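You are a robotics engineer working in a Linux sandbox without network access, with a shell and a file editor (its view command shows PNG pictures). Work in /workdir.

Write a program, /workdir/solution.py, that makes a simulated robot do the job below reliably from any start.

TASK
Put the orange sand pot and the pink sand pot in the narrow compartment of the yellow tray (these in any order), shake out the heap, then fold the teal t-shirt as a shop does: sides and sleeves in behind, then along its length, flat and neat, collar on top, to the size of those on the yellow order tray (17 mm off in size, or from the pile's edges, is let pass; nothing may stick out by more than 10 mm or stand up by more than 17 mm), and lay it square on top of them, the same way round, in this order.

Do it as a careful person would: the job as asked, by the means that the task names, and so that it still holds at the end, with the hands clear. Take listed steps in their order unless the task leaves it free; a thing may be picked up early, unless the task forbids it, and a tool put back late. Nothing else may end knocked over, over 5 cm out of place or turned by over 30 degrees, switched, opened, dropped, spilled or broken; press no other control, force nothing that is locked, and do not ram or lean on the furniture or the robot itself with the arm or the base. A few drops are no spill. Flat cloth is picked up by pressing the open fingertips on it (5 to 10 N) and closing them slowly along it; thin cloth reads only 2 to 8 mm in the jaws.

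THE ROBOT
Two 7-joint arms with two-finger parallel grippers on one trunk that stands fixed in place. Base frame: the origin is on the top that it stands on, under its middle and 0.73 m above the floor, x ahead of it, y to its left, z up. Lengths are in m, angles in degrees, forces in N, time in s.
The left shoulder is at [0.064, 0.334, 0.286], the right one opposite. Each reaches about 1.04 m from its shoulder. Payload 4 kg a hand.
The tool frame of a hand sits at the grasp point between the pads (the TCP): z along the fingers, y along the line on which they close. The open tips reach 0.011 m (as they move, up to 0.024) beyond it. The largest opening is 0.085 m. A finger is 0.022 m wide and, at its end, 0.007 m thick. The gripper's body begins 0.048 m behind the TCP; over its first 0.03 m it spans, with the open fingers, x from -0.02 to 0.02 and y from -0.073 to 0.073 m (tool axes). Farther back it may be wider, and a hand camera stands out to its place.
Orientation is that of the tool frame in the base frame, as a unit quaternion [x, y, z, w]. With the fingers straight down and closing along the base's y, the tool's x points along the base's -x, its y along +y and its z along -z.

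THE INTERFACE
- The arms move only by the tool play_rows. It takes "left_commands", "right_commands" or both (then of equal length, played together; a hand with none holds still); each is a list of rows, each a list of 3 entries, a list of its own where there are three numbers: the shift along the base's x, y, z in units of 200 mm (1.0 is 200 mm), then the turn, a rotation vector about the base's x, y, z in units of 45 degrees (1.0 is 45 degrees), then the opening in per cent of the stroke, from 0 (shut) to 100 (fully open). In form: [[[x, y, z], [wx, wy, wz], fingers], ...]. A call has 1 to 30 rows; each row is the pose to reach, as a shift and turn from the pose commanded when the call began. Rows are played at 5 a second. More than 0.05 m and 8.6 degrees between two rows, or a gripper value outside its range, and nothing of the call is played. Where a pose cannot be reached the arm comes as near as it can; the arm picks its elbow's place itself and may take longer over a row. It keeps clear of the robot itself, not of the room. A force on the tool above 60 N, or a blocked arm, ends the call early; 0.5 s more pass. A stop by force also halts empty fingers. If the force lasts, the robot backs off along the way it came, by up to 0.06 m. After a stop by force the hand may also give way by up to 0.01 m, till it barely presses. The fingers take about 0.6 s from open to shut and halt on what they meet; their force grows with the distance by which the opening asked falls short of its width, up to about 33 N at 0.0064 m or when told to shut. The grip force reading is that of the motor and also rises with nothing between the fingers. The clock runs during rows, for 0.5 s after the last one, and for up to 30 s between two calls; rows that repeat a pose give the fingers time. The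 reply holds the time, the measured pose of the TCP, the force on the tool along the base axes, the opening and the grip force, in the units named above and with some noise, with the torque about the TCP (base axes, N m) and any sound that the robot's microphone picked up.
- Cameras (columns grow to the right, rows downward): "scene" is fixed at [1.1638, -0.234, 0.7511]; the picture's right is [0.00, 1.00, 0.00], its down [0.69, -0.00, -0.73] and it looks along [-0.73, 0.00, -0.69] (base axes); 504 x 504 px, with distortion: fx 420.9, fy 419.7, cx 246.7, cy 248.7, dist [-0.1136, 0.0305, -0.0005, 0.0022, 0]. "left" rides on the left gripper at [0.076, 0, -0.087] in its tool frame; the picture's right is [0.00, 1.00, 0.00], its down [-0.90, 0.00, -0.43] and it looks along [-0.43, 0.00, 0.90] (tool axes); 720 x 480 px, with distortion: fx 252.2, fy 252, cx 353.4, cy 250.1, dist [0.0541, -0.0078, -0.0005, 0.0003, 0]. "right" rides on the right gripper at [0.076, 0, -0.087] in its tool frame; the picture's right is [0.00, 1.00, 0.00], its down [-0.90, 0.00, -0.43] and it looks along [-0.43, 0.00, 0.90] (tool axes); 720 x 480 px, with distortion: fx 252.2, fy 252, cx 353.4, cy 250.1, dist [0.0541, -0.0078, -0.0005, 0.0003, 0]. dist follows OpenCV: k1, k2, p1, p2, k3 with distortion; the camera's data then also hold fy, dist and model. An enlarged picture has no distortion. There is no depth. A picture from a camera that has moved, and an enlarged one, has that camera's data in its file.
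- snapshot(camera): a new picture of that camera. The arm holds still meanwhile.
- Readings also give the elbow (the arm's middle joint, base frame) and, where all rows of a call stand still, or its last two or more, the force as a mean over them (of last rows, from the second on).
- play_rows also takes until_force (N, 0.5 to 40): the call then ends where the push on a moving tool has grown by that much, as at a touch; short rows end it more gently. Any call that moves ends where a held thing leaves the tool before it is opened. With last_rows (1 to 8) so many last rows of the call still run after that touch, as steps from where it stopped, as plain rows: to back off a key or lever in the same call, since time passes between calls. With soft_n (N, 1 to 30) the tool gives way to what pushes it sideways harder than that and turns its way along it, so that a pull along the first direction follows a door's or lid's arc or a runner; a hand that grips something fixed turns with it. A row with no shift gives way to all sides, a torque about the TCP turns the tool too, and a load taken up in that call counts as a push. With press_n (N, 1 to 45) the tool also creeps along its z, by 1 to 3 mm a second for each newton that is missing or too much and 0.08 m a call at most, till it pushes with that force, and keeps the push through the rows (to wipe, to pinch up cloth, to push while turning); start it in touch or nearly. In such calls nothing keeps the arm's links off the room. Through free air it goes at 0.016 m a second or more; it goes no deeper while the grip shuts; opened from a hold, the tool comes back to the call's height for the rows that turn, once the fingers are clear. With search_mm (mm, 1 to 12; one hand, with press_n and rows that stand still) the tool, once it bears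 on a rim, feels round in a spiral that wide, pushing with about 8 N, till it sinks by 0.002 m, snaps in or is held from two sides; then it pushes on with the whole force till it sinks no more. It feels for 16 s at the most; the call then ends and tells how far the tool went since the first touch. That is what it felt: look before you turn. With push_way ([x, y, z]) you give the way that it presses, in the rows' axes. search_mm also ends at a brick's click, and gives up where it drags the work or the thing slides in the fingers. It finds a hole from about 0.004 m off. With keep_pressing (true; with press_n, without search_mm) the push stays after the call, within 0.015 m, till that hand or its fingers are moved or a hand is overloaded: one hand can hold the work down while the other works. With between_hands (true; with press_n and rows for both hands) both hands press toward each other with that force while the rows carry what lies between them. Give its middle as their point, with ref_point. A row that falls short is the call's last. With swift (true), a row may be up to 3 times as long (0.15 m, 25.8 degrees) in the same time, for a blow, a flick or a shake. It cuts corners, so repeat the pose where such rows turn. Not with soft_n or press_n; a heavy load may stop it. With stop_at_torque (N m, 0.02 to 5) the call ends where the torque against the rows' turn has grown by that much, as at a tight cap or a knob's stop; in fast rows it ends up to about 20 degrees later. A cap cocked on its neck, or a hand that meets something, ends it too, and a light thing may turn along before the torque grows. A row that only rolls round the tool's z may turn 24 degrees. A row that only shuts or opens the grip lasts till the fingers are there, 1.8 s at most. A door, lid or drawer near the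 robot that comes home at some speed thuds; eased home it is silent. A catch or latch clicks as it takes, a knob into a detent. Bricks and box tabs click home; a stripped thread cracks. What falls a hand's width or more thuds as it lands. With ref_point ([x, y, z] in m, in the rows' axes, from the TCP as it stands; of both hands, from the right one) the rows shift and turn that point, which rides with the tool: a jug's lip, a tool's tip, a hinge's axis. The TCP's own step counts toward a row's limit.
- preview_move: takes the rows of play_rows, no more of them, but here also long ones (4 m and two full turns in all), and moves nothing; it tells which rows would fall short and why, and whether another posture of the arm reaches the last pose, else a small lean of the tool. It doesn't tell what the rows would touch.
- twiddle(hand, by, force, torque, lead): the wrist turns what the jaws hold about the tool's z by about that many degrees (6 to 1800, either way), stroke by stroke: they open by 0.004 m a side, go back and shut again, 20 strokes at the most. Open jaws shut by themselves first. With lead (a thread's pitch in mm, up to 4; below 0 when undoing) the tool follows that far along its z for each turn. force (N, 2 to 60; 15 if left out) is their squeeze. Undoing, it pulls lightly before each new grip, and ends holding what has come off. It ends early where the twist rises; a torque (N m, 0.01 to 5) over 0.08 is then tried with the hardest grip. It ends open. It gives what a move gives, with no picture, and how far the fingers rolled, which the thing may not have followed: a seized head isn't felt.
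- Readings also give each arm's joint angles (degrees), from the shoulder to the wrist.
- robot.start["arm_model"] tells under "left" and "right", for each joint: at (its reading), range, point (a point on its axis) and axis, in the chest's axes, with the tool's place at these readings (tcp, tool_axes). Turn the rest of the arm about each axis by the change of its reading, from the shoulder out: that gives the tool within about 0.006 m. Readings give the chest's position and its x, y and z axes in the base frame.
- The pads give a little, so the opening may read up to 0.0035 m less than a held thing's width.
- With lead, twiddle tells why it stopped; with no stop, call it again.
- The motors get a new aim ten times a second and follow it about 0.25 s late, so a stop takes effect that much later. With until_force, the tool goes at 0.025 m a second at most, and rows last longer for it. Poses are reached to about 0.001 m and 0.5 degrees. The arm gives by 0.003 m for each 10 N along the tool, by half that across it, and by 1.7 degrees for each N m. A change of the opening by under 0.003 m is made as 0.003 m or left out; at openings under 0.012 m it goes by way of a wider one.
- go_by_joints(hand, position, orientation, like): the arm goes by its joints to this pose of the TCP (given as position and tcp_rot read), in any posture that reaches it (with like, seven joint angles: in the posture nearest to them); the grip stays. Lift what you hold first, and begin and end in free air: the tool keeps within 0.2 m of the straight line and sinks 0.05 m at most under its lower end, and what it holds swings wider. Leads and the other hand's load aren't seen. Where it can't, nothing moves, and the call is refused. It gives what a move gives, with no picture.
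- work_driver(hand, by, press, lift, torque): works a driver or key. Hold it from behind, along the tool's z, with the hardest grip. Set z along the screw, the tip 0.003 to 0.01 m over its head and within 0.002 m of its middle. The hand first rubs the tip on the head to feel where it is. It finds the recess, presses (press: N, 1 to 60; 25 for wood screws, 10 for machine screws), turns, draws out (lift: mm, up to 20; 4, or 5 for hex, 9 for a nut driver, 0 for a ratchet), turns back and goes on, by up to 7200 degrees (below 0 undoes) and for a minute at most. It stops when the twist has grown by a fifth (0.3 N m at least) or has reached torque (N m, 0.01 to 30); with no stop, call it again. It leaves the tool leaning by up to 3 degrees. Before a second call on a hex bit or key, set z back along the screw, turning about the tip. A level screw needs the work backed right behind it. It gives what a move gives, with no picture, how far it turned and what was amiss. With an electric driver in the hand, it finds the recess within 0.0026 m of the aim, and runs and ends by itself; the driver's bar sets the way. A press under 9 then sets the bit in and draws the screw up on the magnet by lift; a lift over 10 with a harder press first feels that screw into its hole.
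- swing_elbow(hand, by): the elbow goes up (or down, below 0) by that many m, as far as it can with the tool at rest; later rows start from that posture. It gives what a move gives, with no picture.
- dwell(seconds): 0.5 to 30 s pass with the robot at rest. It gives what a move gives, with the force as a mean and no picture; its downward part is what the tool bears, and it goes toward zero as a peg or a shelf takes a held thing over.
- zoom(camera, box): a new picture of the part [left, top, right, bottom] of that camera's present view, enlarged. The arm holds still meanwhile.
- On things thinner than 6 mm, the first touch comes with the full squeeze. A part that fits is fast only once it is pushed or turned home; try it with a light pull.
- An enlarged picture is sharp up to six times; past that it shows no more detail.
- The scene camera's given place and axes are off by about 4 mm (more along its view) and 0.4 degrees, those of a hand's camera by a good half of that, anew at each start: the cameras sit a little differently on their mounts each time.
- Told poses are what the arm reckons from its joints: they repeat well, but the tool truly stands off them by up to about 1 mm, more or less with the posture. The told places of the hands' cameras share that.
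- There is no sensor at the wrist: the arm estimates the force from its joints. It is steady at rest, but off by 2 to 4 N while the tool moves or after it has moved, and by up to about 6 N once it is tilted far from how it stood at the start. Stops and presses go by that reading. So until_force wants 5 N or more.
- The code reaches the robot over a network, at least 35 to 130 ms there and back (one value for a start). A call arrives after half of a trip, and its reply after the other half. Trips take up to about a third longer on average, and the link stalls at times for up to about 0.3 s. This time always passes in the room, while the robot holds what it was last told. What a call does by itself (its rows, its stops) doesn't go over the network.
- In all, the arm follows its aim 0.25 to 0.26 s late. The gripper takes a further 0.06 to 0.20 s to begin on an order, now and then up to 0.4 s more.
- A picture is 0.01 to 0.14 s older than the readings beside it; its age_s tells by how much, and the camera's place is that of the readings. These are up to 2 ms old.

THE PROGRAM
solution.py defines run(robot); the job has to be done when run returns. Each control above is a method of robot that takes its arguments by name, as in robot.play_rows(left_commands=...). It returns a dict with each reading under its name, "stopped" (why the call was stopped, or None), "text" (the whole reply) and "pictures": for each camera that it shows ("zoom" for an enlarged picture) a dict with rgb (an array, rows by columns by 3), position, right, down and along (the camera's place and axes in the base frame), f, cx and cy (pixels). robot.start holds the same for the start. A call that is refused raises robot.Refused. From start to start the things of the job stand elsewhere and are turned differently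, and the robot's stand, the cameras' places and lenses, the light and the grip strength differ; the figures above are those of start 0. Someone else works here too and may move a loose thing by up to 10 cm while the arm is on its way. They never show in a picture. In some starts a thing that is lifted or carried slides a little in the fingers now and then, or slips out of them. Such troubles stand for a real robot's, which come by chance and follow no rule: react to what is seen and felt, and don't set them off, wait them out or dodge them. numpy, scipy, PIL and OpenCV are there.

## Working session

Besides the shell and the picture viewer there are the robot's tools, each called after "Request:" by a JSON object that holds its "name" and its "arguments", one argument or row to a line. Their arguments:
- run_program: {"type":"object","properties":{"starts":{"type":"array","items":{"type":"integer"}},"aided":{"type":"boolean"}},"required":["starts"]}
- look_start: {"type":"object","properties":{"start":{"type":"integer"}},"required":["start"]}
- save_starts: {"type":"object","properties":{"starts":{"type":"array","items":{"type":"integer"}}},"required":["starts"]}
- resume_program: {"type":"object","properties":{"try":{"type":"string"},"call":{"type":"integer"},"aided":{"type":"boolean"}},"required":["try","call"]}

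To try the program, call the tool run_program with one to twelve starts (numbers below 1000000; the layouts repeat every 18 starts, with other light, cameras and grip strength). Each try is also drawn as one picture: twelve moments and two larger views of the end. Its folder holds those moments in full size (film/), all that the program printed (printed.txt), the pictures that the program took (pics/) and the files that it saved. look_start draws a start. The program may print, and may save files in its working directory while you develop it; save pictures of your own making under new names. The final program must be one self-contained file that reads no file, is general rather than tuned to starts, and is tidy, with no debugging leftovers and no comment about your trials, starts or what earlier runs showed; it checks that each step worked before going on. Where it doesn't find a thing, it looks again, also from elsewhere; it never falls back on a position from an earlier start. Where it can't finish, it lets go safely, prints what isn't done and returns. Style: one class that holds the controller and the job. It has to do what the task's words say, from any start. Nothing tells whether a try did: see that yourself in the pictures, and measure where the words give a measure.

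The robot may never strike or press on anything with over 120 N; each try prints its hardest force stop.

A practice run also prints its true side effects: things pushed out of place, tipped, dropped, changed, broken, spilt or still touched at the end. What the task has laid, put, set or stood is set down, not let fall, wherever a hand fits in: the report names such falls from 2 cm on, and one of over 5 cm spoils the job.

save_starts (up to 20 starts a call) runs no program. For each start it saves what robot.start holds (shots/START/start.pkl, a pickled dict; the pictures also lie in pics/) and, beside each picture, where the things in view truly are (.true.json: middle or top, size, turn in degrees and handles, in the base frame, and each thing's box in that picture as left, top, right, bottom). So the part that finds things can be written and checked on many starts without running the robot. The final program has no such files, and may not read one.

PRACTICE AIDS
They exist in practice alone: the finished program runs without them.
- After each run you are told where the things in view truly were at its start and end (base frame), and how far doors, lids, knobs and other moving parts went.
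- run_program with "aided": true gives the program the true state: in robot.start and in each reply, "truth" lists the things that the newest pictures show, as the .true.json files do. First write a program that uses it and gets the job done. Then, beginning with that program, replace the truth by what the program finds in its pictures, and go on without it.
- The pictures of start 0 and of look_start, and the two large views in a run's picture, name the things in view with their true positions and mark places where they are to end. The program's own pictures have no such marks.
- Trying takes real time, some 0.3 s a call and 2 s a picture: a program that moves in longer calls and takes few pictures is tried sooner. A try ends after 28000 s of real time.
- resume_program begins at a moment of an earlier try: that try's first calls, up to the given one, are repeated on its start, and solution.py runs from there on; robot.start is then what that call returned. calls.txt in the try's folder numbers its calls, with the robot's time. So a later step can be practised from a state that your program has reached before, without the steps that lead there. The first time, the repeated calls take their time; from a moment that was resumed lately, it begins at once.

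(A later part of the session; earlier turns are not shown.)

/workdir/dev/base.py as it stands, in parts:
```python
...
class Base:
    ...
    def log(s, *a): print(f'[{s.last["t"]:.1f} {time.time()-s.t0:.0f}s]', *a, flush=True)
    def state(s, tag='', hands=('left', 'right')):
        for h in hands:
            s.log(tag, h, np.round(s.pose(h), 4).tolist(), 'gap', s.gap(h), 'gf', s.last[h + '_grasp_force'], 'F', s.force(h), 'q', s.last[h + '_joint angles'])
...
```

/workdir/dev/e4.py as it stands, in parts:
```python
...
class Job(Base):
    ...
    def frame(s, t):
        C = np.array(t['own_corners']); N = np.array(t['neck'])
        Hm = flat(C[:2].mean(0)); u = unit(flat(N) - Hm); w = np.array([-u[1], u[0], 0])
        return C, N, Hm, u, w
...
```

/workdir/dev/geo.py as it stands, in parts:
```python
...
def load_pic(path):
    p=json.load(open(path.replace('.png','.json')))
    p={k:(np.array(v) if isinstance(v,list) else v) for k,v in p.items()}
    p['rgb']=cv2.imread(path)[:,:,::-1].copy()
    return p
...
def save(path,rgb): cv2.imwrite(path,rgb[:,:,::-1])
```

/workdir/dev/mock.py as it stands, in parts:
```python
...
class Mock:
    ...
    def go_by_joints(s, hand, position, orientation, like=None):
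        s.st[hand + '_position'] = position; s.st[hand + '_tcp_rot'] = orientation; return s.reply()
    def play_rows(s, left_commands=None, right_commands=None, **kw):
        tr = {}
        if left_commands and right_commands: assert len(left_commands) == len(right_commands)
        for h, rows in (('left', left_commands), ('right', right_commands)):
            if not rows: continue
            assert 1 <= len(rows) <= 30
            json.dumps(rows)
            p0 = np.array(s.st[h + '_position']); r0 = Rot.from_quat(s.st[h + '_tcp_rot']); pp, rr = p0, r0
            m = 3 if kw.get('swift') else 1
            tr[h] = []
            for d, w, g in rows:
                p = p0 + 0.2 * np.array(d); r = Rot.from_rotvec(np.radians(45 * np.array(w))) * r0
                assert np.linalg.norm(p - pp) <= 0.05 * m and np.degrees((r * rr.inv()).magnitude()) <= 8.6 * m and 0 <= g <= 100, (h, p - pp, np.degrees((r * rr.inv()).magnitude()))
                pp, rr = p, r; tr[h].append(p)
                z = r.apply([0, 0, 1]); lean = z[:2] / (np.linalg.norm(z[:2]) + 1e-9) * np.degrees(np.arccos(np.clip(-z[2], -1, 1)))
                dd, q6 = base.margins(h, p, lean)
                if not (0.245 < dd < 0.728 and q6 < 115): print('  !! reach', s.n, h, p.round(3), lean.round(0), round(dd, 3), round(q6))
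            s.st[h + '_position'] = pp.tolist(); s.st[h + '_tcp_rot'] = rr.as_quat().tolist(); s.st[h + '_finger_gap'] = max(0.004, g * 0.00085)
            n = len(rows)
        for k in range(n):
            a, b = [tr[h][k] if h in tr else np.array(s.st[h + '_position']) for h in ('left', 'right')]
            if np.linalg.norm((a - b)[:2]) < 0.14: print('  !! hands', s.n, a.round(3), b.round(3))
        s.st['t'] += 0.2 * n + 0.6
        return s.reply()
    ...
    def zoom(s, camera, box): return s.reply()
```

View /workdir/tmp/a.png

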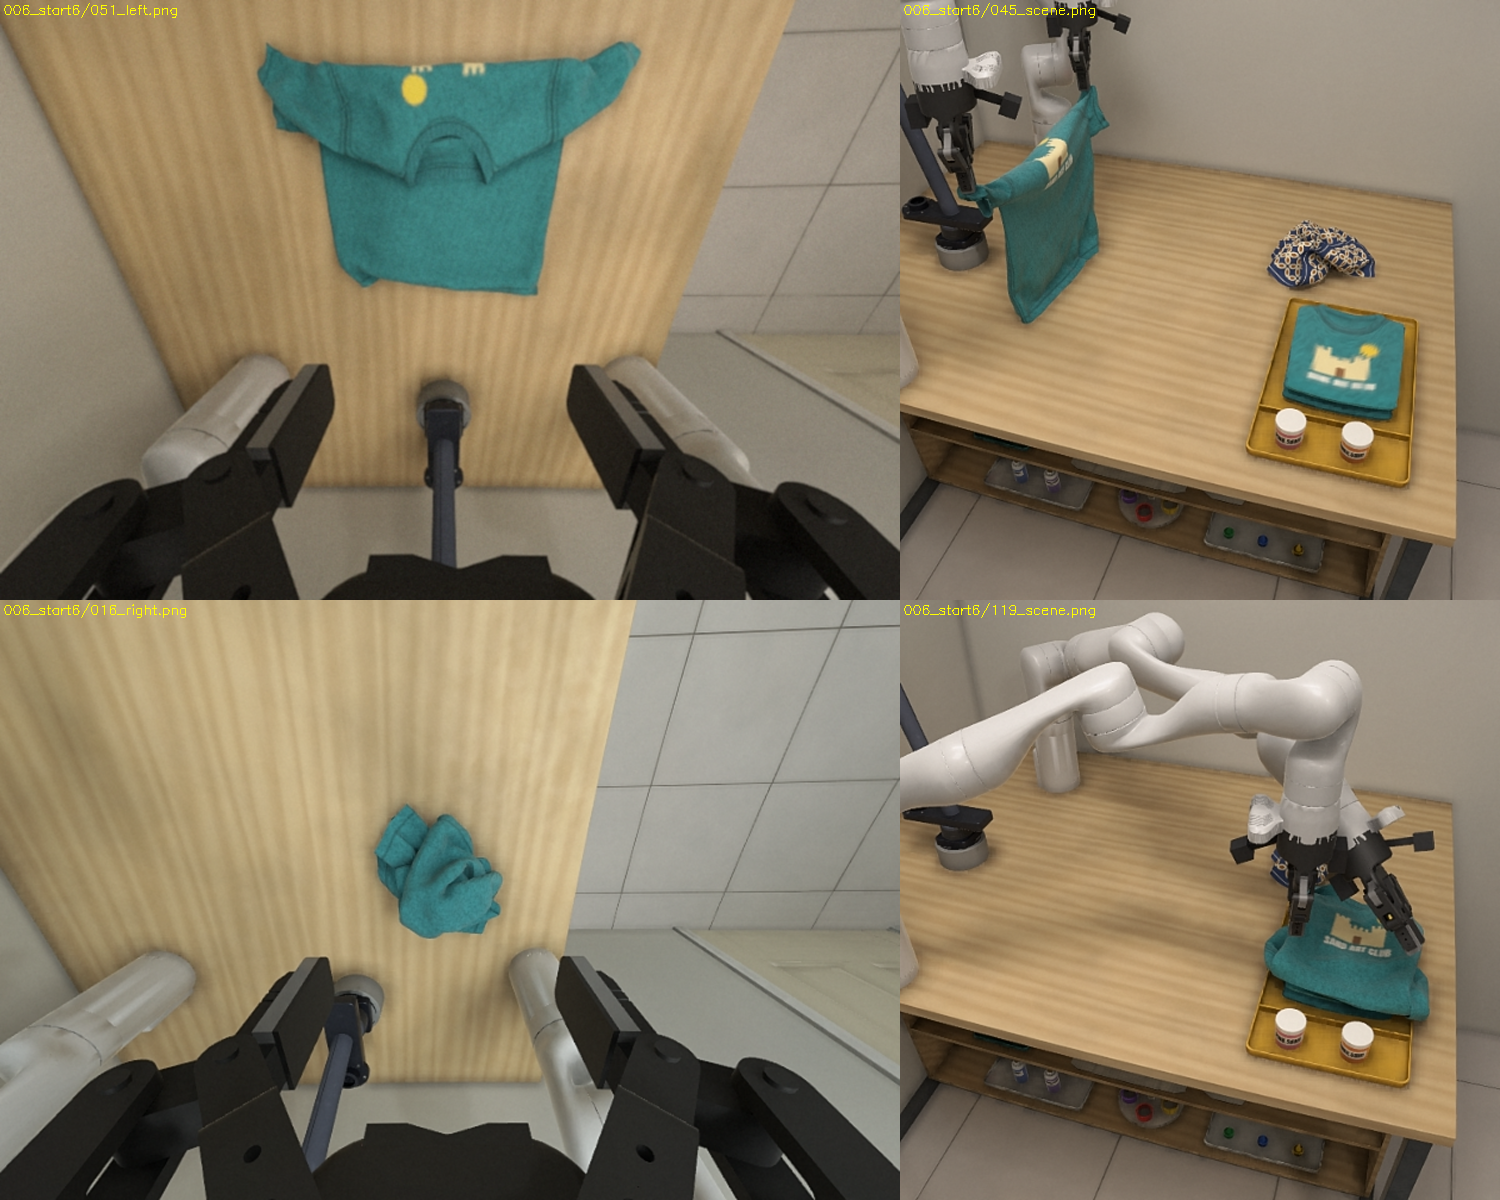

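```bash
cd /workdir/dev; cat > per.py <<'E'
import numpy as np, cv2
HALF = np.array([0.012, 0.010 + 0.025j, 0.054j, 0.012 + 0.064j, 0.048 + 0.138j, 0.085 + 0.200j, 0.126 + 0.249j, 0.198 + 0.200j, 0.186 + 0.162j, 0.437 + 0.158j])
SHIRT = np.r_[HALF, HALF[:0:-1].conj()]
MID = 0.21
CORNER = -0.02 - 0.46j
CELL = 0.002
SHAPE = (500, 470)
def cells(p, cell=CELL):
    q = (np.asarray(p) - CORNER) / cell
    return np.stack([q.imag, q.real], -1)
def places(px, cell=CELL):
    px = np.asarray(px, float).reshape(-1, 2)
    return CORNER + (px[:, 1] + 1j * px[:, 0]) * cell
def top_view(pic, z):
    x, y = np.mgrid[:SHAPE[0], :SHAPE[1]] * CELL
    ray = np.stack([x + CORNER.real, y + CORNER.imag, np.full(SHAPE, z)], -1) - pic['position']
    depth = np.maximum(ray @ pic['along'], 1e-3)
    u = pic['cx'] + pic['f'] * (ray @ pic['right']) / depth
    v = pic['cy'] + pic['f'] * (ray @ pic['down']) / depth
    return cv2.remap(pic['rgb'], u.astype(np.float32), v.astype(np.float32), cv2.INTER_LINEAR).astype(np.float32)
def teal(view):
    r, g, b = cv2.split(cv2.GaussianBlur(view, (0, 0), 0.7))
    return ((g > 1.15 * r) & (g > 0.78 * b) & (g > 18)).astype(np.uint8)
def disc(r): return cv2.getStructuringElement(cv2.MORPH_ELLIPSE, (2 * r + 1, 2 * r + 1))
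def largest(mask):
    cs = cv2.findContours(mask, cv2.RETR_EXTERNAL, cv2.CHAIN_APPROX_NONE)[0]
    if not cs: return None
    return cv2.drawContours(np.zeros_like(mask), [max(cs, key=cv2.contourArea)], -1, 1, -1)
def fill(canvas, poly, value, cell):
    cv2.fillPoly(canvas, [np.round(cells(poly, cell) * 16).astype(np.int32)], value, shift=4)
    return canvas
def placed(points, q):
    return q[0] + 1j * q[1] + (points - MID) * np.exp(1j * q[2])
def mirrored(points, q):
    n = np.exp(1j * q[3]); 
    return points - 2 * n * (((points - q[5] - 1j * q[6]) / n).real - q[4])
def silhouette(q, shape, cell):
    flat = placed(SHIRT, q)
    canvas = fill(np.zeros(shape, np.uint8), flat, 1, cell)
    if len(q) > 3:
        fill(canvas, mirrored(flat, q), 1, cell)
        fill(canvas, q[5] + 1j * q[6] + np.exp(1j * q[3]) * (q[4] + np.array([-1j, 1j, 1 + 1j, 1 - 1j])), 0, cell)
    return canvas
def fit(mask):
    small = np.ascontiguousarray(mask[::2, ::2]); area = small.sum()
    def overlap(q):
        s = silhouette(q, small.shape, 2 * CELL)
        both = cv2.countNonZero(s & small)
        return both / (cv2.countNonZero(s) + area - both)
    def refine(q):
        q = np.array(q); best = overlap(q)
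        k = min(len(q), 5)
        scale = np.array([1, 1, 5, 5, 1])[:k]
        moves = [m for m in np.vstack([np.eye(k)] + [np.eye(k)[i] + s * np.eye(k)[j] for i in range(k) for j in range(i) for s in (1, -1)]) * scale]
        for step in (0.012, 0.005, 0.002):
            better = True
            while better:
                better = False
                for m in moves:
                    for s in (step, -step):
                        t = q.copy(); t[:k] += s * m
                        o = overlap(t)
                        if o > best: q, best, better = t, o, True
        return best, q
    pts = places(cv2.findNonZero(mask)); c = pts.mean()
    flat = max((refine(q) for q in sorted(([c.real, c.imag, a] for a in np.radians(np.arange(0, 360, 10))), key=overlap)[-4:]), key=lambda r: r[0])
    hull = places(cv2.approxPolyDP(cv2.convexHull(cv2.findNonZero(mask)), 5, True))
    seeds = []
    for a, b in sorted(zip(hull, np.roll(hull, 1)), key=lambda e: -abs(e[0] - e[1]))[:3]:
        n = 1j * (a - b) / abs(a - b); m = (a + b) / 2
        n *= np.sign(((m - c) / n).real)
        line = [np.angle(n), -0.008, m.real, m.imag]
        row = []
        for ang in np.radians(np.arange(0, 360, 10)):
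            shape = (SHIRT - MID) * np.exp(1j * ang) / n
            local = (pts[::7] - m) / n
            for y in (local.imag.min() - shape.imag.min(), local.imag.max() - shape.imag.max()):
                for dx in (0, -0.03):
                    p = m + n * (local.real.min() - shape.real.min() + dx + 1j * y)
                    row.append([p.real, p.imag, ang] + line)
        seeds += sorted(row, key=overlap)[-4:]
    folded = max((refine(q) for q in sorted(seeds, key=overlap)[-7:]), key=lambda r: r[0])
    return flat, folded
E
cat > tp.py <<'E'
import per,geo,glob,numpy as np,cv2,time,sys
ims=[]
for st,i in [(s,3) for s in range(12)]+[(s,4) for s in (1,3,5,6,7,8,9,2)]:
    fs=sorted(glob.glob(f'/workdir/runs/006_start{st}/pics/*zoom.png'))
    p=geo.load_pic(fs[i]); t=time.time()
    v=per.top_view(p,0.004); m=per.largest(cv2.morphologyEx(per.teal(v),cv2.MORPH_CLOSE,per.disc(3)))
    flat,fold=per.fit(m)
    im=v.astype(np.uint8)
    for (o,q),col in ((flat,(255,255,0)),(fold,(255,0,0))):
        if o<max(flat[0],fold[0])-0.03: continue
        s=per.silhouette(q,per.SHAPE,per.CELL)
        cv2.drawContours(im,cv2.findContours(s,0,1)[0],-1,col,1)
        for c in (0.437+0.158j,0.437-0.158j,0.126+0.249j,0.126-0.249j):
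            w=per.placed(c,q)
            if len(q)>3 and ((w-q[5]-1j*q[6])/np.exp(1j*q[3])).real>q[4]: w=per.mirrored(w,q)
            cv2.circle(im,tuple(per.cells(w).astype(int).tolist()),4,(255,0,255) if c.real>0.3 else (0,0,255),-1)
    im=im[60:330,60:400].copy()
    cv2.putText(im,f'{st}:{i} {flat[0]:.2f} {fold[0]:.2f} {time.time()-t:.1f}s',(3,14),0,0.5,(255,255,255),1)
    ims.append(im)
geo.save('../tmp/a.png',np.vstack([np.hstack(ims[i:i+5]) for i in range(0,20,5)]))
E
python3 tp.py
```

```text
(no output)
```

View /workdir/tmp/a.png

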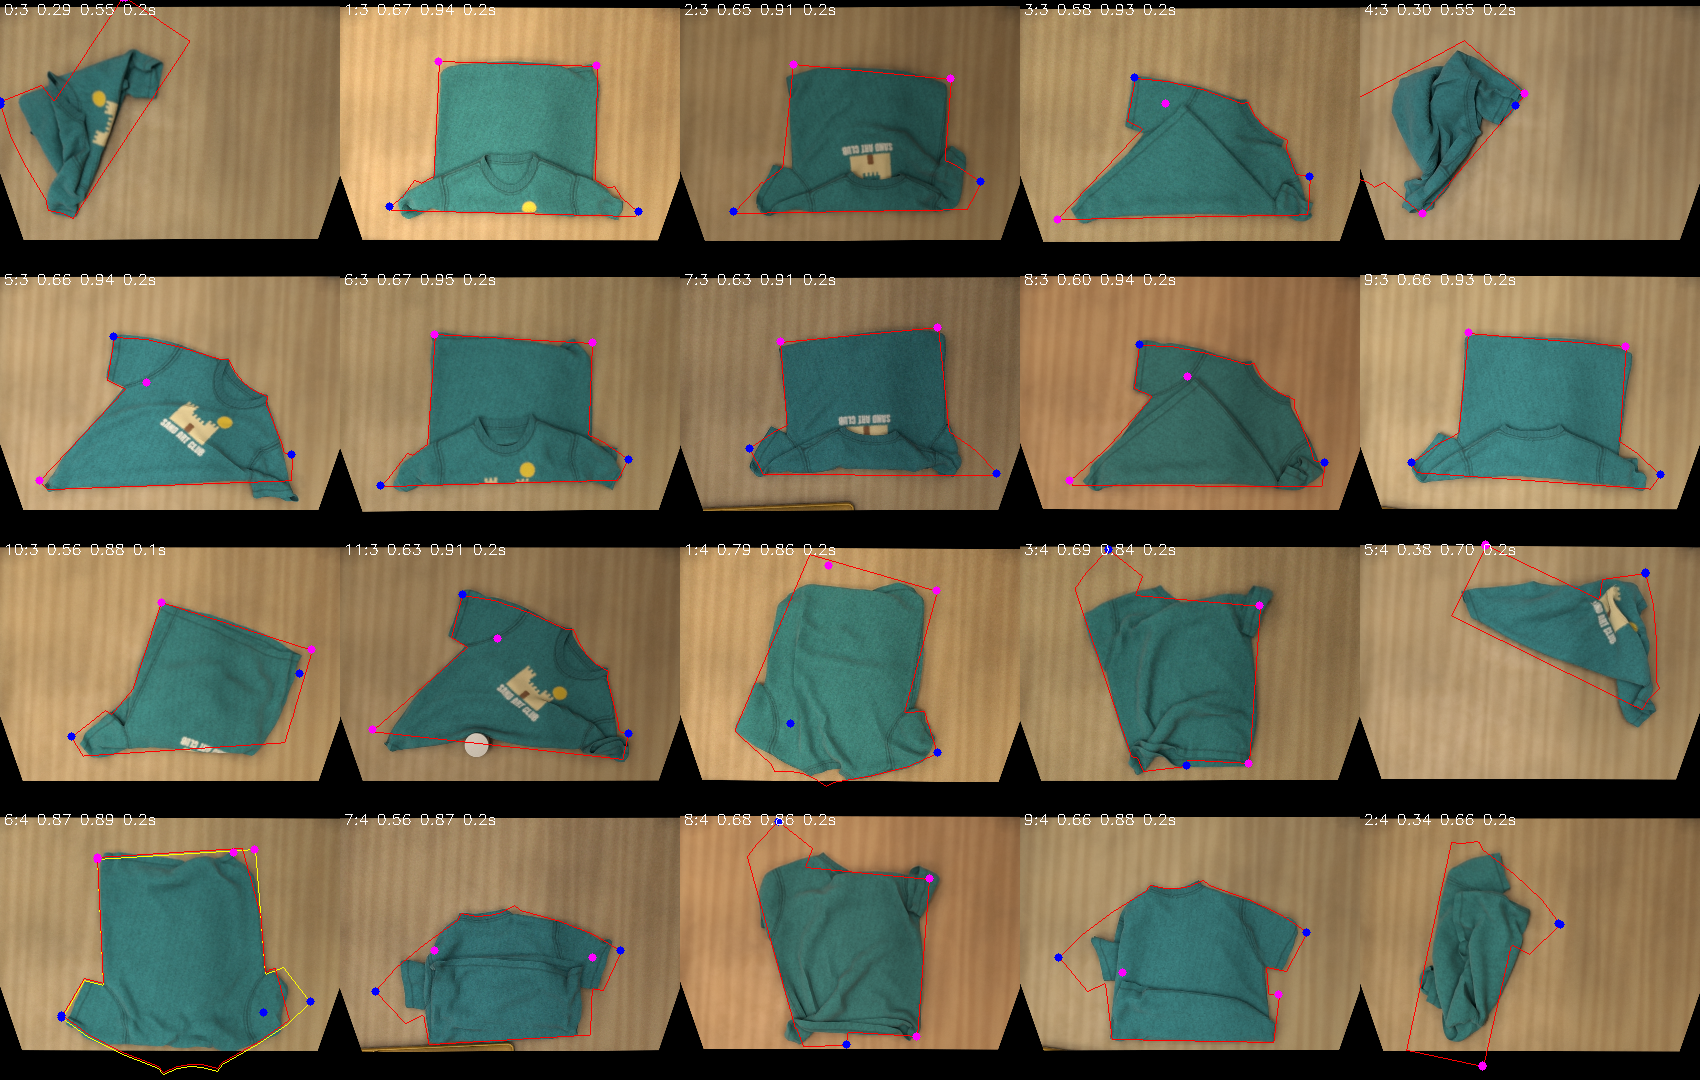

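```bash
mkdir -p /workdir/dev/v1; cd /workdir/dev; cat > main.py <<'E'
"""Put the sand pots away, shake out the t-shirt, fold it and lay it on the pile.

Places on the table are complex numbers x + iy in the base frame. Places on the shirt are
complex too: the way down from the collar + i times the way across from its middle.
A hand's pose is [place of the fingertips, their height, yaw, lean, opening].
"""
from types import SimpleNamespace

import cv2
import numpy as np
from scipy.spatial.transform import Rotation

SIDE = {'left': 1, 'right': -1}
OTHER = {'left': 'right', 'right': 'left'}
SHOULDER = {'left': 0.064 + 0.334j, 'right': 0.064 - 0.334j}
SHOULDER_Z, UPPER_ARM, FOREARM, HAND, TIP = 0.286, 0.421, 0.314, 0.3335, 0.024
ELBOW_UP = {'left': [20, 10, 0, 95, 0, 75, 70], 'right': [0, 13, 0, 93, 0, 75, -80]}
POSE_KEYS = ('at', 'z', 'yaw', 'lean', 'grip')

HALF_OUTLINE = np.array([0.012, 0.010 + 0.025j, 0.054j, 0.012 + 0.064j, 0.048 + 0.138j, 0.085 + 0.200j,
                         0.126 + 0.249j, 0.198 + 0.200j, 0.186 + 0.162j, 0.437 + 0.158j])
OUTLINE = np.r_[HALF_OUTLINE, HALF_OUTLINE[:0:-1].conj()]
SLEEVE_TIP, HEM_CORNER = HALF_OUTLINE[6], HALF_OUTLINE[9]
LENGTH = HEM_CORNER.real

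CELL, MAP_CORNER, MAP_SHAPE = 0.002, -0.02 - 0.50j, (520, 500)
PINCH = 40
RIDGE = PINCH / 100 * 0.085 / 2


class Failed(Exception):
    """A step could not be done."""


def unit(v):
    return v / (np.abs(v) + 1e-12)


def degrees(v):
    return np.degrees(np.angle(v))


def cells(places, cell=CELL):
    q = (np.asarray(places) - MAP_CORNER) / cell
    return np.stack([q.imag, q.real], -1)


def places(pixels):
    pixels = np.asarray(pixels, float).reshape(-1, 2)
    return MAP_CORNER + (pixels[:, 1] + 1j * pixels[:, 0]) * CELL


def disc(radius):
    return cv2.getStructuringElement(cv2.MORPH_ELLIPSE, (2 * radius + 1, 2 * radius + 1))


class Job:
    def __init__(self, robot):
        self.robot = robot
        self.now = robot.start
        self.grip = {hand: 100.0 for hand in SIDE}
        self.tray = None
        self.pile = None

    # ---------------------------------------------------------------- moving

    @staticmethod
    def rotation(yaw, lean):
        swing = Rotation.from_rotvec(np.radians([lean.imag, -lean.real, 0]))
        return swing * Rotation.from_euler('z', yaw.real, degrees=True) * Rotation.from_quat([0, 1, 0, 0])

    def tool(self, pose):
        turn = self.rotation(pose[2], pose[3])
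        return np.array([pose[0].real, pose[0].imag, pose[1].real]) - turn.apply([0, 0, TIP]), turn

    def pose(self, hand):
        turn = Rotation.from_quat(self.now[hand + '_tcp_rot'])
        x, y, z = turn.apply([0, 0, 1])
        tip = np.array(self.now[hand + '_position']) + TIP * np.array([x, y, z])
        at = complex(tip[0], tip[1])
        lean = unit(complex(x, y)) * np.degrees(np.arccos(np.clip(-z, -1, 1)))
        yaw = -np.degrees((self.rotation(0, lean).inv() * turn).as_rotvec()[2])
        bearing = degrees(at - SHOULDER[hand])
        return np.array([at, tip[2], (yaw - bearing) % 360 + bearing, lean, self.grip[hand]])

    def holds(self, *hands):
        return all(0.0008 < self.now[hand + '_finger_gap'] < 0.02 for hand in hands)

    @staticmethod
    def within_reach(hand, pose):
        """The pose, leant as little as the arm needs to get there."""
        at, z, lean = pose[0], pose[1].real, pose[3]
        leans = lean + unit(at - SHOULDER[hand]) * np.array(sorted(np.arange(-45, 90, 0.5), key=abs))
        tilt = np.radians(np.abs(leans))
        sideways = unit(leans) * np.sin(tilt)
        wrist = at - HAND * sideways - SHOULDER[hand]
        rise = z + HAND * np.cos(tilt) - SHOULDER_Z
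        span = np.hypot(np.abs(wrist), rise)
        slope = np.arctan2(rise, np.abs(wrist)) - np.arccos(
            np.clip((FOREARM ** 2 + span ** 2 - UPPER_ARM ** 2) / (2 * FOREARM * span), -1, 1))
        bend = np.cos(slope) * (sideways / unit(wrist)).real - np.sin(slope) * np.cos(tilt)
        fine = (span > 0.254) & (span < 0.712) & (bend > np.cos(np.radians(109)))
        return np.array([at, z, pose[2], leans[np.argmax(fine)], pose[4]])

    def rows_between(self, start, end, step, turn):
        count = max(1, int(max(abs(end[hand][0] - start[hand][0]) for hand in end) / step))
        while count < 150:
            rows = {hand: [start[hand] + (end[hand] - start[hand]) * k / count for k in range(count + 1)] for hand in end}
            rows = {hand: [r[0]] + [self.within_reach(hand, p) for p in r[1:-1]] + [r[-1]] for hand, r in rows.items()}
            tools = [[self.tool(p) for p in r] for r in rows.values()]
            if all(np.linalg.norm(b[0] - a[0]) <= step and np.degrees((b[1] * a[1].inv()).magnitude()) <= turn
                   for t in tools for a, b in zip(t, t[1:])):
                return {hand: r[1:] for hand, r in rows.items()}
            count += 1 + count // 12
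        raise Failed('there is no smooth way for the arms')

    def move(self, *legs, step=0.047, rest=0, **options):
        """Play legs of the form {hand: {pose key: value}} in one go. True if the hands got there."""
        hands = [hand for hand in SIDE if any(hand in leg for leg in legs)]
        turn = 8.0
        if options.get('swift'):
            step, turn = 0.14, 24.0
        poses = {hand: self.pose(hand) for hand in hands}
        tracks = {hand: [pose] for hand, pose in poses.items()}
        for leg in legs:
            goals = {}
            for hand in hands:
                wish = leg.get(hand, {})
                goal = np.array([wish.get(key, value) for key, value in zip(POSE_KEYS, poses[hand])], complex)
                if 'at' in wish:
                    goal[3] = wish.get('lean', 0)
                goals[hand] = self.within_reach(hand, goal) if 'at' in wish or 'z' in wish else goal
            for hand, rows in self.rows_between(poses, goals, leg.get('step', step), turn).items():
                tracks[hand] += rows
            poses = goals
        tracks = {hand: track + track[-1:] * rest for hand, track in tracks.items()}
        for first in range(0, len(tracks[hands[0]]) - 1, 30):
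            commands = {hand + '_commands': self.commands(track[first:first + 31]) for hand, track in tracks.items()}
            self.now = self.robot.play_rows(**commands, **options)
            self.grip.update({hand: commands[hand + '_commands'][-1][2] for hand in hands})
            if self.now['stopped']:
                return False
        return all(np.linalg.norm((self.pose(hand) - poses[hand])[:2]) < 0.012 for hand in hands)

    def commands(self, track):
        origin, facing = self.tool(track[0])
        rows, last = [], np.zeros(3)
        for pose in track[1:]:
            place, turn = self.tool(pose)
            short = (turn * facing.inv()).as_rotvec()
            long = short * (1 - 2 * np.pi / max(np.linalg.norm(short), 1e-9))
            last = min(short, long, key=lambda v: np.linalg.norm(v - last))
            rows.append([((place - origin) / 0.2).tolist(), (np.degrees(last) / 45).tolist(),
                         float(np.clip(pose[4].real, 0, 100))])
        return rows

    def home(self):
        for hand in ('right', 'left'):
            self.now = self.robot.go_by_joints(hand=hand, position=[0.45, SIDE[hand] * 0.27, 0.32],
                                               orientation=self.rotation(90, 0).as_quat().tolist(), like=ELBOW_UP[hand])

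    @staticmethod
    def aside(hand):
        return {hand: dict(at=0.40 + 0.34j * SIDE[hand], z=0.2)}

    @staticmethod
    def yaw_margin(hand, at, yaw):
        """Degrees that the wrist can still turn either way."""
        return 175 - abs(yaw - degrees(at - SHOULDER[hand]) - 180)

    def yaw_for(self, hand, at, closing):
        return max((degrees(closing) + 90 + 180 * k for k in (-1, 0, 1, 2)), key=lambda yaw: self.yaw_margin(hand, at, yaw))

    @staticmethod
    def share(a, b):
        """Give two places to the hands so that the arms stay farthest apart."""
        def room(pair):
            arms = [SHOULDER[hand] + (at - SHOULDER[hand]) * np.linspace(0, 1, 25) for hand, at in zip(SIDE, pair)]
            return np.abs(arms[0][:, None] - arms[1]).min()
        return ('left', 'right') if room((a, b)) > room((b, a)) else ('right', 'left')

    def pair(self, middle, axis, z, **more):
        return {hand: dict(at=middle + side * axis / 2, z=z, **{k: v[hand] for k, v in more.items()})
                for hand, side in SIDE.items()}

    def swing(self, middle, axis, z, yaws, leans=None, start=None):
        """Legs that take both hands to middle +- axis / 2, turning them about each other."""
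        start = start or {hand: dict(zip(POSE_KEYS, self.pose(hand))) for hand in SIDE}
        left, right = start['left'], start['right']
        middle0, axis0 = (left['at'] + right['at']) / 2, left['at'] - right['at']
        change = np.log(axis / axis0)
        leans = leans or {hand: 0 for hand in SIDE}
        return [self.pair(middle0 + f * (middle - middle0), axis0 * np.exp(f * change), left['z'] + f * (z - left['z']),
                          yaw={hand: (1 - f) * start[hand]['yaw'] + f * yaws[hand] for hand in SIDE},
                          lean={hand: (1 - f) * start[hand].get('lean', 0) + f * leans[hand] for hand in SIDE})
                for f in np.linspace(0, 1, 2 + int(abs(change.imag) / 0.26))[1:]]

    @staticmethod
    def laying_curve(length):
        """(way on, height) pairs along which cloth that hangs this far down lies down just taut."""
        heights = length * np.array([0.93, 0.8, 0.55, 0.28, 0.08])
        lying = (length - heights) / 1.6
        return [(0.0, length)] + list(zip(lying * (1 + 0.6 * np.arccosh(1 + heights / (0.6 * lying))), heights))

    # ---------------------------------------------------------------- seeing

    def look(self, hand, at, height=0.43, lean=0j):
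        """A picture of the table round a place, free of the fingers."""
        ahead = np.tan(np.radians(7.5 - lean.real)) * (height + 0.11) - 0.076
        self.move({hand: dict(at=at + ahead + 0.002 * lean.real, z=height, yaw=180, lean=lean, grip=100),
                   **self.aside(OTHER[hand])}, swift=not any(self.holds(h) for h in SIDE), rest=2) \
            if not self.holds(OTHER[hand]) else \
            self.move({hand: dict(at=at + ahead + 0.002 * lean.real, z=height, yaw=180, lean=lean, grip=100)}, swift=True, rest=2)
        return self.picture(hand)

    def picture(self, hand):
        camera = self.robot.start['pictures'][hand]
        f, cx, cy = camera['f'], camera['cx'], camera['cy']
        top, bottom = max(0, int(cy - f)), int(cy + 0.12 * f)
        half = 0.75 * (bottom - top)
        return self.robot.zoom(camera=hand, box=[int(cx - half), top, int(cx + half), bottom])['pictures']['zoom']

    @staticmethod
    def sample(picture, points):
        """The colours in which an enlarged picture shows a grid of points; black where it doesn't."""
        rays = points - picture['position']
        depth = np.maximum(rays @ picture['along'], 1e-3)
        columns = picture['cx'] + picture['f'] * (rays @ picture['right']) / depth
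        rows = picture['cy'] + picture['f'] * (rays @ picture['down']) / depth
        rgb = cv2.GaussianBlur(np.asarray(picture['rgb'], np.float32), (0, 0), 0.8)
        return cv2.remap(rgb, columns.astype(np.float32), rows.astype(np.float32), cv2.INTER_LINEAR)

    def top_view(self, picture, z):
        x, y = np.mgrid[:MAP_SHAPE[0], :MAP_SHAPE[1]] * CELL
        return self.sample(picture, np.stack([x + MAP_CORNER.real, y + MAP_CORNER.imag, np.full(MAP_SHAPE, z)], -1))

    @staticmethod
    def teal(view):
        red, green, blue = cv2.split(view)
        return ((green > 1.15 * red) & (green > 0.78 * blue) & (green > 18)).astype(np.uint8)

    @staticmethod
    def largest(mask):
        """The largest patch of a mask, with its holes filled."""
        contours = cv2.findContours(mask, cv2.RETR_EXTERNAL, cv2.CHAIN_APPROX_NONE)[0]
        patch = np.zeros_like(mask)
        return cv2.drawContours(patch, [max(contours, key=cv2.contourArea)], -1, 1, -1) if contours else patch

    @staticmethod
    def paint(canvas, polygon, value, cell=CELL):
        return cv2.fillPoly(canvas, [np.round(cells(polygon, cell) * 16).astype(np.int32)], value, shift=4)

    @staticmethod
    def unfolded(fit, points):
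        """Table places of points on the shirt. A fit is [x, y, turn] + [fold's normal, its offset, x, y near it]."""
        return complex(fit[0], fit[1]) + (points - LENGTH / 2) * np.exp(1j * fit[2])

    @staticmethod
    def past_fold(fit, points):
        return ((points - complex(fit[5], fit[6])) / np.exp(1j * fit[3])).real - fit[4]

    def mirrored(self, fit, points):
        return points - 2 * np.exp(1j * fit[3]) * self.past_fold(fit, points)

    def silhouette(self, fit, shape, cell):
        flat = self.unfolded(fit, OUTLINE)
        canvas = self.paint(np.zeros(shape, np.uint8), flat, 1, cell)
        if len(fit) > 3:
            self.paint(canvas, self.mirrored(fit, flat), 1, cell)
            beyond = complex(fit[5], fit[6]) + np.exp(1j * fit[3]) * (fit[4] + np.array([-1j, 1j, 1 + 1j, 1 - 1j]))
            self.paint(canvas, beyond, 0, cell)
        return canvas

    def fit_outline(self, mask, seen):
        """The best (overlap, fit) of the shirt's outline lying flat, and of it with one fold."""
        small, seen = mask[::2, ::2].copy(), seen[::2, ::2].copy()
        area = cv2.countNonZero(small)

        def overlap(fit):
            drawn = self.silhouette(fit, small.shape, 2 * CELL)
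            both, total, shown = (cv2.countNonZero(m) for m in (drawn & small, drawn, drawn & seen))
            return both / (area - both + shown + 0.3 * (total - shown))

        def refine(fit):
            fit, best = np.array(fit), overlap(fit)
            axes = np.eye(len(fit))[:5] * np.array([1, 1, 5, 5, 1, 0, 0])[:len(fit)]
            ways = list(axes) + [a + sign * b for i, a in enumerate(axes) for b in axes[:i] for sign in (1, -1)]
            for step in (0.012, 0.005, 0.002):
                before = 0
                while best > before:
                    before = best
                    for way in ways:
                        for trial in (fit + step * way, fit - step * way):
                            score = overlap(trial)
                            if score > best:
                                fit, best = trial, score
            return best, fit

        def best_of(seeds, count):
            return max(map(refine, sorted(seeds, key=overlap)[-count:]), key=lambda result: result[0])

        pixels = cv2.findNonZero(mask)
        points = places(pixels)[::7]
        middle, turns = points.mean(), np.radians(np.arange(0, 360, 10))
        hull = places(cv2.approxPolyDP(cv2.convexHull(pixels), 5, True))
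        seeds = []
        for a, b in sorted(zip(hull, np.roll(hull, 1)), key=lambda edge: -abs(edge[0] - edge[1]))[:4]:
            near, normal = (a + b) / 2, 1j * unit(a - b)
            normal *= np.sign(((near - middle) / normal).real)
            local, found = (points - near) / normal, []
            for turn in turns:
                shape = (OUTLINE - LENGTH / 2) * np.exp(1j * turn) / normal
                for along in (local.imag.min() - shape.imag.min(), local.imag.max() - shape.imag.max()):
                    for back in (0, 0.03):
                        at = near + normal * complex(local.real.min() - shape.real.min() - back, along)
                        found.append([at.real, at.imag, turn, np.angle(normal), -0.008, near.real, near.imag])
            seeds += sorted(found, key=overlap)[-4:]
        return best_of([[middle.real, middle.imag, turn] for turn in turns], 4), best_of(seeds, 9)

    def shirt_in(self, picture):
        view = self.top_view(picture, 0.005)
        seen = (view.sum(-1) > 10).astype(np.uint8)
        if self.pile:
            corners = np.array([1 + 1j, 1 - 1j, -1 - 1j, -1 + 1j])
            size = self.pile.size / 2 + 0.012 + 0.012j
            self.paint(seen, self.pile.at + self.pile.collar * (corners.real * size.real + 1j * corners.imag * size.imag), 0)
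            shifted = self.pile.at + unit(self.pile.at - complex(*picture['position'][:2])) * 0.04
            self.paint(seen, shifted + self.pile.collar * (corners.real * size.real + 1j * corners.imag * size.imag), 0)
        teal = self.teal(view) & seen
        mask = cv2.morphologyEx(self.largest(cv2.morphologyEx(teal, cv2.MORPH_CLOSE, disc(2))), cv2.MORPH_OPEN, disc(1))
        if mask.sum() * CELL ** 2 < 0.008:
            return None
        printed = cv2.erode(mask, disc(3)) & (1 - teal)
        return SimpleNamespace(view=view, mask=mask, seen=seen, points=places(cv2.findNonZero(mask)), printed=printed,
                               face_up=printed.sum() * CELL ** 2 > 0.002)

    def see_shirt(self, hand='right', at=0.36 + 0j):
        """Find the shirt on the table, looking again from elsewhere until all of it is in view."""
        others = [0.36 - 0.17j, 0.36 + 0.12j, 0.55 + 0.05j]
        shirt = None
        while others:
            shirt = self.shirt_in(self.look(hand, at)) or shirt
            if shirt is None:
                at = others.pop(0)
                continue
            cut = cv2.dilate(shirt.mask, disc(2)) & (shirt.view.sum(-1) <= 10)
            if cut.sum() < 30 or len(others) < 3:
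                break
            others.pop()
            at += 0.07 * unit(places(cv2.findNonZero(cut)).mean() - at)
        if shirt is None:
            raise Failed('the t-shirt is nowhere to be seen')
        return shirt

    def print_faces_ahead(self):
        """Whether the shirt that hangs between the hands shows its print to the scene camera."""
        camera = self.robot.start['pictures']['scene']
        middle = (self.pose('left') + self.pose('right')) / 2
        z, y = np.mgrid[middle[1].real:0.03:-CELL, -0.2:0.2:CELL]
        points = np.stack([np.full(z.shape, middle[0].real), y + middle[0].imag, z], -1)
        picture = self.robot.zoom(camera='scene', box=[0, 0, camera['rgb'].shape[1], camera['rgb'].shape[0]])
        view = self.sample(picture['pictures']['zoom'], points)
        teal = self.teal(view)
        self.hanging = view
        return (cv2.erode(self.largest(teal), disc(2)) & (1 - teal)).sum() * CELL ** 2 > 0.001

    # ---------------------------------------------------------------- cloth

    def pinch(self, spots, floor=0.0):
        """Pinch up cloth. spots: {hand: {at, yaw, ...}}. True if every hand holds some."""
        for attempt in range(3):
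            spots = {hand: {**spot, 'at': spot['at'] + (0.007 * spot.get('inward', 0) if attempt else 0)}
                     for hand, spot in spots.items()}
            above = {hand: dict(spot, z=floor + (0.05 if attempt else 0.11), grip=PINCH + 8 * attempt) for hand, spot in spots.items()}
            if not (self.move(above) or self.move(above)):
                return False
            self.move({hand: dict(spot, z=floor + 0.005) for hand, spot in spots.items()})
            self.move({hand: {} for hand in spots}, rest=2, press_n=7)
            self.move({hand: dict(grip=0) for hand in spots}, press_n=7)
            spots = {hand: spot for hand, spot in spots.items() if not self.holds(hand)}
            if not spots:
                return True
        return False

    def release(self, *hands):
        self.move({hand: dict(grip=PINCH) for hand in hands})
        poses = {hand: self.pose(hand) for hand in hands}
        self.move({hand: dict(at=p[0] - 0.09 * unit(p[3]) * np.sin(np.radians(abs(p[3]))), z=p[1] + 0.09, lean=p[3])
                   for hand, p in poses.items()})

    @staticmethod
    def tip_spot(shirt, tip):
        """Where to pinch a tip of the cloth, and the way inward from there."""
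        inward = unit(shirt.points[np.abs(shirt.points - tip) < 0.06].mean() - tip)
        return dict(at=shirt.points[np.abs(shirt.points - tip - 0.026 * inward) < 0.016].mean(), inward=inward)

    def trail(self, hand):
        """Lift what one hand holds, and draw it out across the table. Gives the spot at its other end."""
        way = 1j * SIDE[hand]
        start = 0.37 - 0.25 * way
        self.move({**self.aside(OTHER[hand]), hand: dict(at=(self.pose(hand)[0] + 0.37) / 2, z=0.28)},
                  {hand: dict(at=start, z=0.53)})
        self.move(*[{hand: dict(at=start + (on + 0.03) * way, z=z)} for on, z in self.laying_curve(0.49)],
                  {hand: dict(at=start + 0.53 * way, z=0.015)})
        if not self.holds(hand):
            return None
        shirt = self.see_shirt(OTHER[hand], 0.36 - 0.08 * way)
        spot = self.tip_spot(shirt, shirt.points[np.argmax(np.abs(shirt.points - self.pose(hand)[0]))])
        return dict(spot, yaw=self.yaw_for(OTHER[hand], spot['at'], spot['inward']))

    def shake_out(self, shirt, trails):
        """Take the heap by a tip, draw it out, take its other end too, shake it and lay it down."""
        points = shirt.points[(shirt.points.real > 0.16) & (shirt.points.real < 0.62)]
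        spot = self.tip_spot(shirt, points[np.argmax(np.abs(points - shirt.points.mean()) + 0.2 * points.real)])
        hand = 'left' if 0.27 < abs(spot['at'] - SHOULDER['left']) < 0.66 else 'right'
        self.move(self.aside(OTHER[hand]))
        if not self.pinch({hand: dict(spot, yaw=self.yaw_for(hand, spot['at'], spot['inward']))}):
            return
        for left in reversed(range(trails)):
            spot = self.trail(hand)
            if spot is None or not self.pinch({OTHER[hand]: spot}):
                return
            if left:
                self.release(hand)
                hand = OTHER[hand]
        span = min(abs(self.pose('left')[0] - self.pose('right')[0]), 0.47)
        yaws = {hand: self.pose(hand)[2] for hand in SIDE}
        self.move(*self.swing(0.46, 1j * span, 0.40, yaws))
        self.move(*[self.pair(0.46 + ahead, 1j * span, z) for ahead, z in [(0.03, 0.46), (0.03, 0.46), (0, 0.38), (0, 0.38)] * 2],
                  swift=True)
        if self.holds(*SIDE):
            self.lay(0.26, -1, span, 0.32, slip=0.04)

    def lay(self, end, way, span, length, slip=0.02, clear=0.025, leans=None):
        """Lay what hangs from both hands on the table, drawing it along x until the hands are at end."""
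        touch = end - way * (length + slip)
        self.move(self.pair(touch - way * 1.5 * clear, 1j * span, length + clear), rest=2)
        curve = self.laying_curve(length)
        legs = [self.pair(touch + way * (on + slip * min(1, 3 * on / length)), 1j * span, z) for on, z in curve]
        self.move(*legs, self.pair(end, 1j * span, 0.006, lean=leans or {hand: 0 for hand in SIDE}), step=0.04)

    def grab_spot(self, shirt, fit, point, inward, inset, corner):
        """Where a point of the outline lies, if it can be pinched there alone; else None."""
        flat = self.unfolded(fit, np.array([point, point + inward * inset]))
        if len(fit) > 3:
            other = self.mirrored(fit, flat)
            layers = cv2.pointPolygonTest(cells(self.unfolded(fit, OUTLINE)).astype(np.float32), cells(other[1]).tolist(), True)
            if layers * CELL > -0.02:
                return None
            if self.past_fold(fit, flat[1]) > 0:
                flat = other
        inward = unit(flat[1] - flat[0])
        local = (shirt.points - flat[0]) / inward
        near = local[np.abs(local) < 0.06] if corner else local[(np.abs(local.imag) < 0.008) & (np.abs(local.real) < 0.05)]
        if len(near) < 10 or abs(near.real.min()) > 0.04:
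            return None
        edge = near[near.real < near.real.min() + 0.004].mean()
        return dict(at=flat[0] + inward * (edge + inset - 0.002), inward=inward)

    def edge_spots(self, shirt, fit, edge):
        """The two spots by which to hang the shirt from its hem or its shoulders, or None."""
        if edge == 'hem':
            point, inward, inset = HEM_CORNER, unit(-1 - 1j), 0.024
        else:
            across = self.V['across']
            point, inward, inset = complex(np.interp(across, HALF_OUTLINE.imag[3:7], HALF_OUTLINE.real[3:7]), across), unit(1 - 0.45j), 0.018
        spots = [self.grab_spot(shirt, fit, p, i, inset, edge == 'hem')
                 for p, i in ((point, inward), (np.conj(point), np.conj(inward)))]
        if None in spots:
            return None
        span = 2 * (point + inward * inset).imag
        return spots, span

    def hang_and_lay(self, spots, span, edge):
        """Hang the shirt from two spots and lay it down along x, face up."""
        spots = dict(zip(self.share(spots[0]['at'], spots[1]['at']), spots))
        axis = spots['left']['at'] - spots['right']['at']
        turn, yaws = degrees(1j / axis), {}
        for hand, spot in spots.items():
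            closing = spot['inward'] if edge == 'hem' or self.V['perp'] else 1j * spot['inward']
            square = 1j * axis if edge == 'hem' or self.V['perp'] else axis
            twist = (degrees(square / closing) + 90) % 180 - 90
            ends = [x + 0.5j * span * SIDE[hand] for x in (0.15, 0.65)]
            spot['yaw'] = max((degrees(closing) + 90 + 180 * k for k in (-1, 0, 1, 2)), key=lambda yaw: min(
                [self.yaw_margin(hand, spot['at'], yaw)] + [self.yaw_margin(hand, at, yaw + turn + twist) for at in ends]))
            yaws[hand] = spot['yaw'] + turn + twist
        if not self.pinch(spots):
            return
        span -= 2 * RIDGE * (0.6 if edge == 'hem' else 0 if self.V['perp'] else 0.9)
        held = 0.022 if edge == 'hem' else 0.055
        length = LENGTH - held
        self.move(*self.swing(0.40, 1j * span, length + 0.04, yaws), rest=1)
        if not self.holds(*SIDE):
            return
        if self.print_faces_ahead():
            self.lay(self.near + held - 0.01j, -1, span, length)
        else:
            self.lay(self.near + LENGTH - held - 0.035j, 1, span, length, slip=0.0, clear=0.015)

    def spread(self):
        """Work the shirt until it lies open and face up along x. Gives its fit."""
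        last, passes = None, 0
        for attempt in range(self.V['rounds']):
            shirt = self.see_shirt()
            (flatness, flat), (score, folded) = self.fit_outline(shirt.mask, shirt.seen)
            self.note(shirt, flatness, flat, score, folded)
            if passes >= self.V['passes'] and flatness > 0.8 and shirt.face_up and abs(np.sin(flat[2])) < 0.3:
                return shirt, flat
            fit = flat if flatness > max(0.75, score - 0.05) else folded if score > 0.84 else None
            choice = None
            for edge in sorted(('shoulders', 'hem'), key=lambda e: e == last) if fit is not None else ():
                choice = self.edge_spots(shirt, fit, edge)
                if choice:
                    self.hang_and_lay(*choice, edge)
                    last, passes = edge, passes + 1
                    break
            if not choice:
                self.shake_out(shirt, self.V['trails'])
                last = None
            self.release(*SIDE)
        raise Failed('the t-shirt would not lie open')
E
cat > fold1.py <<'E'

    # ---------------------------------------------------------------- folding

    def end_of(self, shirt, origin, way):
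        """How far the cloth reaches from origin along way."""
        local = (shirt.points - origin) / way
        near = local.real[np.abs(local.imag) < 0.006]
        return near.max() if len(near) else 0.0

    def tuck(self, shirt, fit, side, half, slip, zigzag=False):
        down = np.exp(1j * fit[2])
        out = 1j * down * side
        middle = self.unfolded(fit, LENGTH / 2) + out * (half - 0.012)
        ends = [middle + way * (self.end_of(shirt, middle, way) - inset) + 0.012 * out for way, inset in ((-down, 0.024), (down, 0.02))]
        far = 'left' if out.imag > 0 else 'right'
        hands = (far, OTHER[far]) if ends[0].real > ends[1].real else (OTHER[far], far)
        spots = {hand: dict(at=at, yaw=(degrees(out) + 180) % 180 + 90, inward=way) for hand, at, way in zip(hands, ends, (down, -down))}
        if not self.pinch(spots):
            return False
        def leg(inside, z, tilt=0):
            return {hand: dict(at=spot['at'] - out * inside - spot['inward'] * self.V['taut'] / 2, z=z,
                               lean=-out * tilt * (hand == far)) for hand, spot in spots.items()}
        tilt = self.V['tilt']
        if zigzag:
            width = 2 * half - 0.004 - RIDGE
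            self.move(leg(0.02, 0.05), leg(0.16, 0.36), rest=1)
            self.state('hung')
            self.move(leg(0.22, 0.33), leg(0.33, 0.25), leg(0.40, width + 0.01), leg(0.34, width), leg(0.34 - width + 0.065, 0.05, tilt / 2),
                      leg(0.34 - width + 0.012, 0.035, tilt), leg(0.34 - width, 0.01, tilt), step=0.035)
        else:
            self.move(leg(0.02, 0.04), leg(0.19, 0.175), rest=1)
            self.state('hung')
            self.move(leg(0.075, 0.052, tilt / 2), leg(RIDGE + 0.01 - slip, 0.036, tilt), leg(RIDGE - slip, 0.009, tilt), step=0.03)
        self.state('tucked')
        self.release(*SIDE)
        return True

    def fold_sides(self, shirt, fit):
        half = self.pile.size.imag / 2 - 0.003
        first = int(np.sign(np.cos(fit[2])))
        if self.V['fold'] == 'Z':
            self.tuck(shirt, fit, first, half, 0, zigzag=True)
            return
        roll = self.V['roll']
        self.tuck(shirt, fit, first, half - roll / 2, 0.05)
        shirt = self.survey('side1')
        fit = self.refit(shirt, fit, first)
        self.tuck(shirt, fit, -first, half, roll)

    def refit(self, shirt, fit, folded):
        """The fit of the shirt after one side has gone under."""
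        down = np.exp(1j * fit[2])
        best = None
        small = shirt.mask
        def score(q):
            n = 1j * np.exp(1j * q[2]) * folded
            drawn = self.silhouette([q[0], q[1], q[2], np.angle(n), q[3], q[0], q[1]], small.shape, CELL)
            return cv2.countNonZero(drawn & small) / cv2.countNonZero(drawn | small)
        q = np.array([fit[0], fit[1] + 0.03, fit[2], 0.09]); best = score(q)
        ways = [np.array(w) for w in ([1, 0, 0, 0], [0, 1, 0, 0], [0, 0, 4, 0], [0, 0, 0, 1], [0, 1, 0, -1])]
        for step in (0.015, 0.006, 0.002):
            before = 0
            while best > before:
                before = best
                for w in ways:
                    for t in (q + step * w, q - step * w):
                        s = score(t)
                        if s > best: q, best = t, s
        self.log('refit', best, q)
        return q[:3]

    def fold_onto_pile(self, shirt, fit):
        down = np.exp(1j * fit[2])
        local = (shirt.points - shirt.points.mean()) / down
        rows = np.arange(-0.1, 0.15, 0.01)
        edges = np.array([[f(local.imag[np.abs(local.real - d) < 0.005]) for f in (np.min, np.max)] for d in rows])
        slope, offset = np.polyfit(rows, edges.mean(1), 1)
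        origin = shirt.points.mean() + 1j * down * offset
        down *= unit(1 + 1j * slope)
        local = (shirt.points - origin) / down
        top, bottom = local.real.min(), local.real.max()
        length = self.pile.size.real
        crease = max(top + length - 0.004, (top + bottom) / 2 + 0.005)
        band = local.imag[np.abs(local.real - crease) < 0.01]
        self.log('strip', bottom - top, 'widths', np.round(edges[::4, 1] - edges[::4, 0], 3), 'crease', crease - top)
        middle = origin + down * complex(crease, (band.min() + band.max()) / 2)
        span = band.max() - band.min() - 0.036
        axis = 1j * down * np.sign(down.real)
        turn = self.pile.collar / -down
        if degrees(turn) > 0:
            yaws = {'left': degrees(axis), 'right': degrees(axis)}
        else:
            yaws = {'left': degrees(axis) + 180, 'right': degrees(axis)}
        apart = self.V['apart'] if degrees(turn) > 0 else 0
        spots = {hand: dict(at=middle + side * axis * span / 2, yaw=yaws[hand], lean=-side * axis * apart, inward=-side * axis)
                 for hand, side in SIDE.items()}
        if not self.pinch(spots, 0.004):
            return False
        span += 0.004
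        hang = crease - top - RIDGE
        level = self.pile.top
        leans = {hand: spot['lean'] for hand, spot in spots.items()}
        legs = [self.pair(middle - down * 0.01, axis * span, 0.05, yaw=yaws, lean=leans),
                self.pair(middle - down * 0.07, axis * span, hang + 0.03, yaw=yaws, lean=leans)]
        way = -self.pile.collar
        slip = self.V['slip']
        end = self.pile.at + way * (length / 2 - RIDGE)
        touch = end - way * (hang + slip)
        yaws = {hand: yaw + degrees(turn) for hand, yaw in yaws.items()}
        leans = {hand: lean * turn for hand, lean in leans.items()}
        half = self.swing(0.47 + 0.02j, axis * span * np.sqrt(turn), level + hang + 0.05, {h: y - degrees(turn) / 2 for h, y in yaws.items()},
                          {h: l / np.sqrt(turn) for h, l in leans.items()}, start=legs[-1])
        axis *= turn * span
        self.move(*legs, *half, *self.swing(touch - way * 0.03, axis, level + hang + 0.035, yaws, leans, start=half[-1]), rest=2)
        self.state('over pile')
        self.side_view(self.pile.at, 0.15, 0.22)
        legs = [self.pair(touch + way * (on + slip * min(1, 3 * on / hang)), axis, level + 0.012 + z, lean=leans) for on, z in self.laying_curve(hang)]
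        self.move(*legs, self.pair(end, axis, level + 0.014, lean=leans), step=0.03)
        self.state('laid')
        self.side_view(self.pile.at, 0.06, 0.17)
        self.release(*SIDE)
        return True
E
echo ok
```

```text
ok
```

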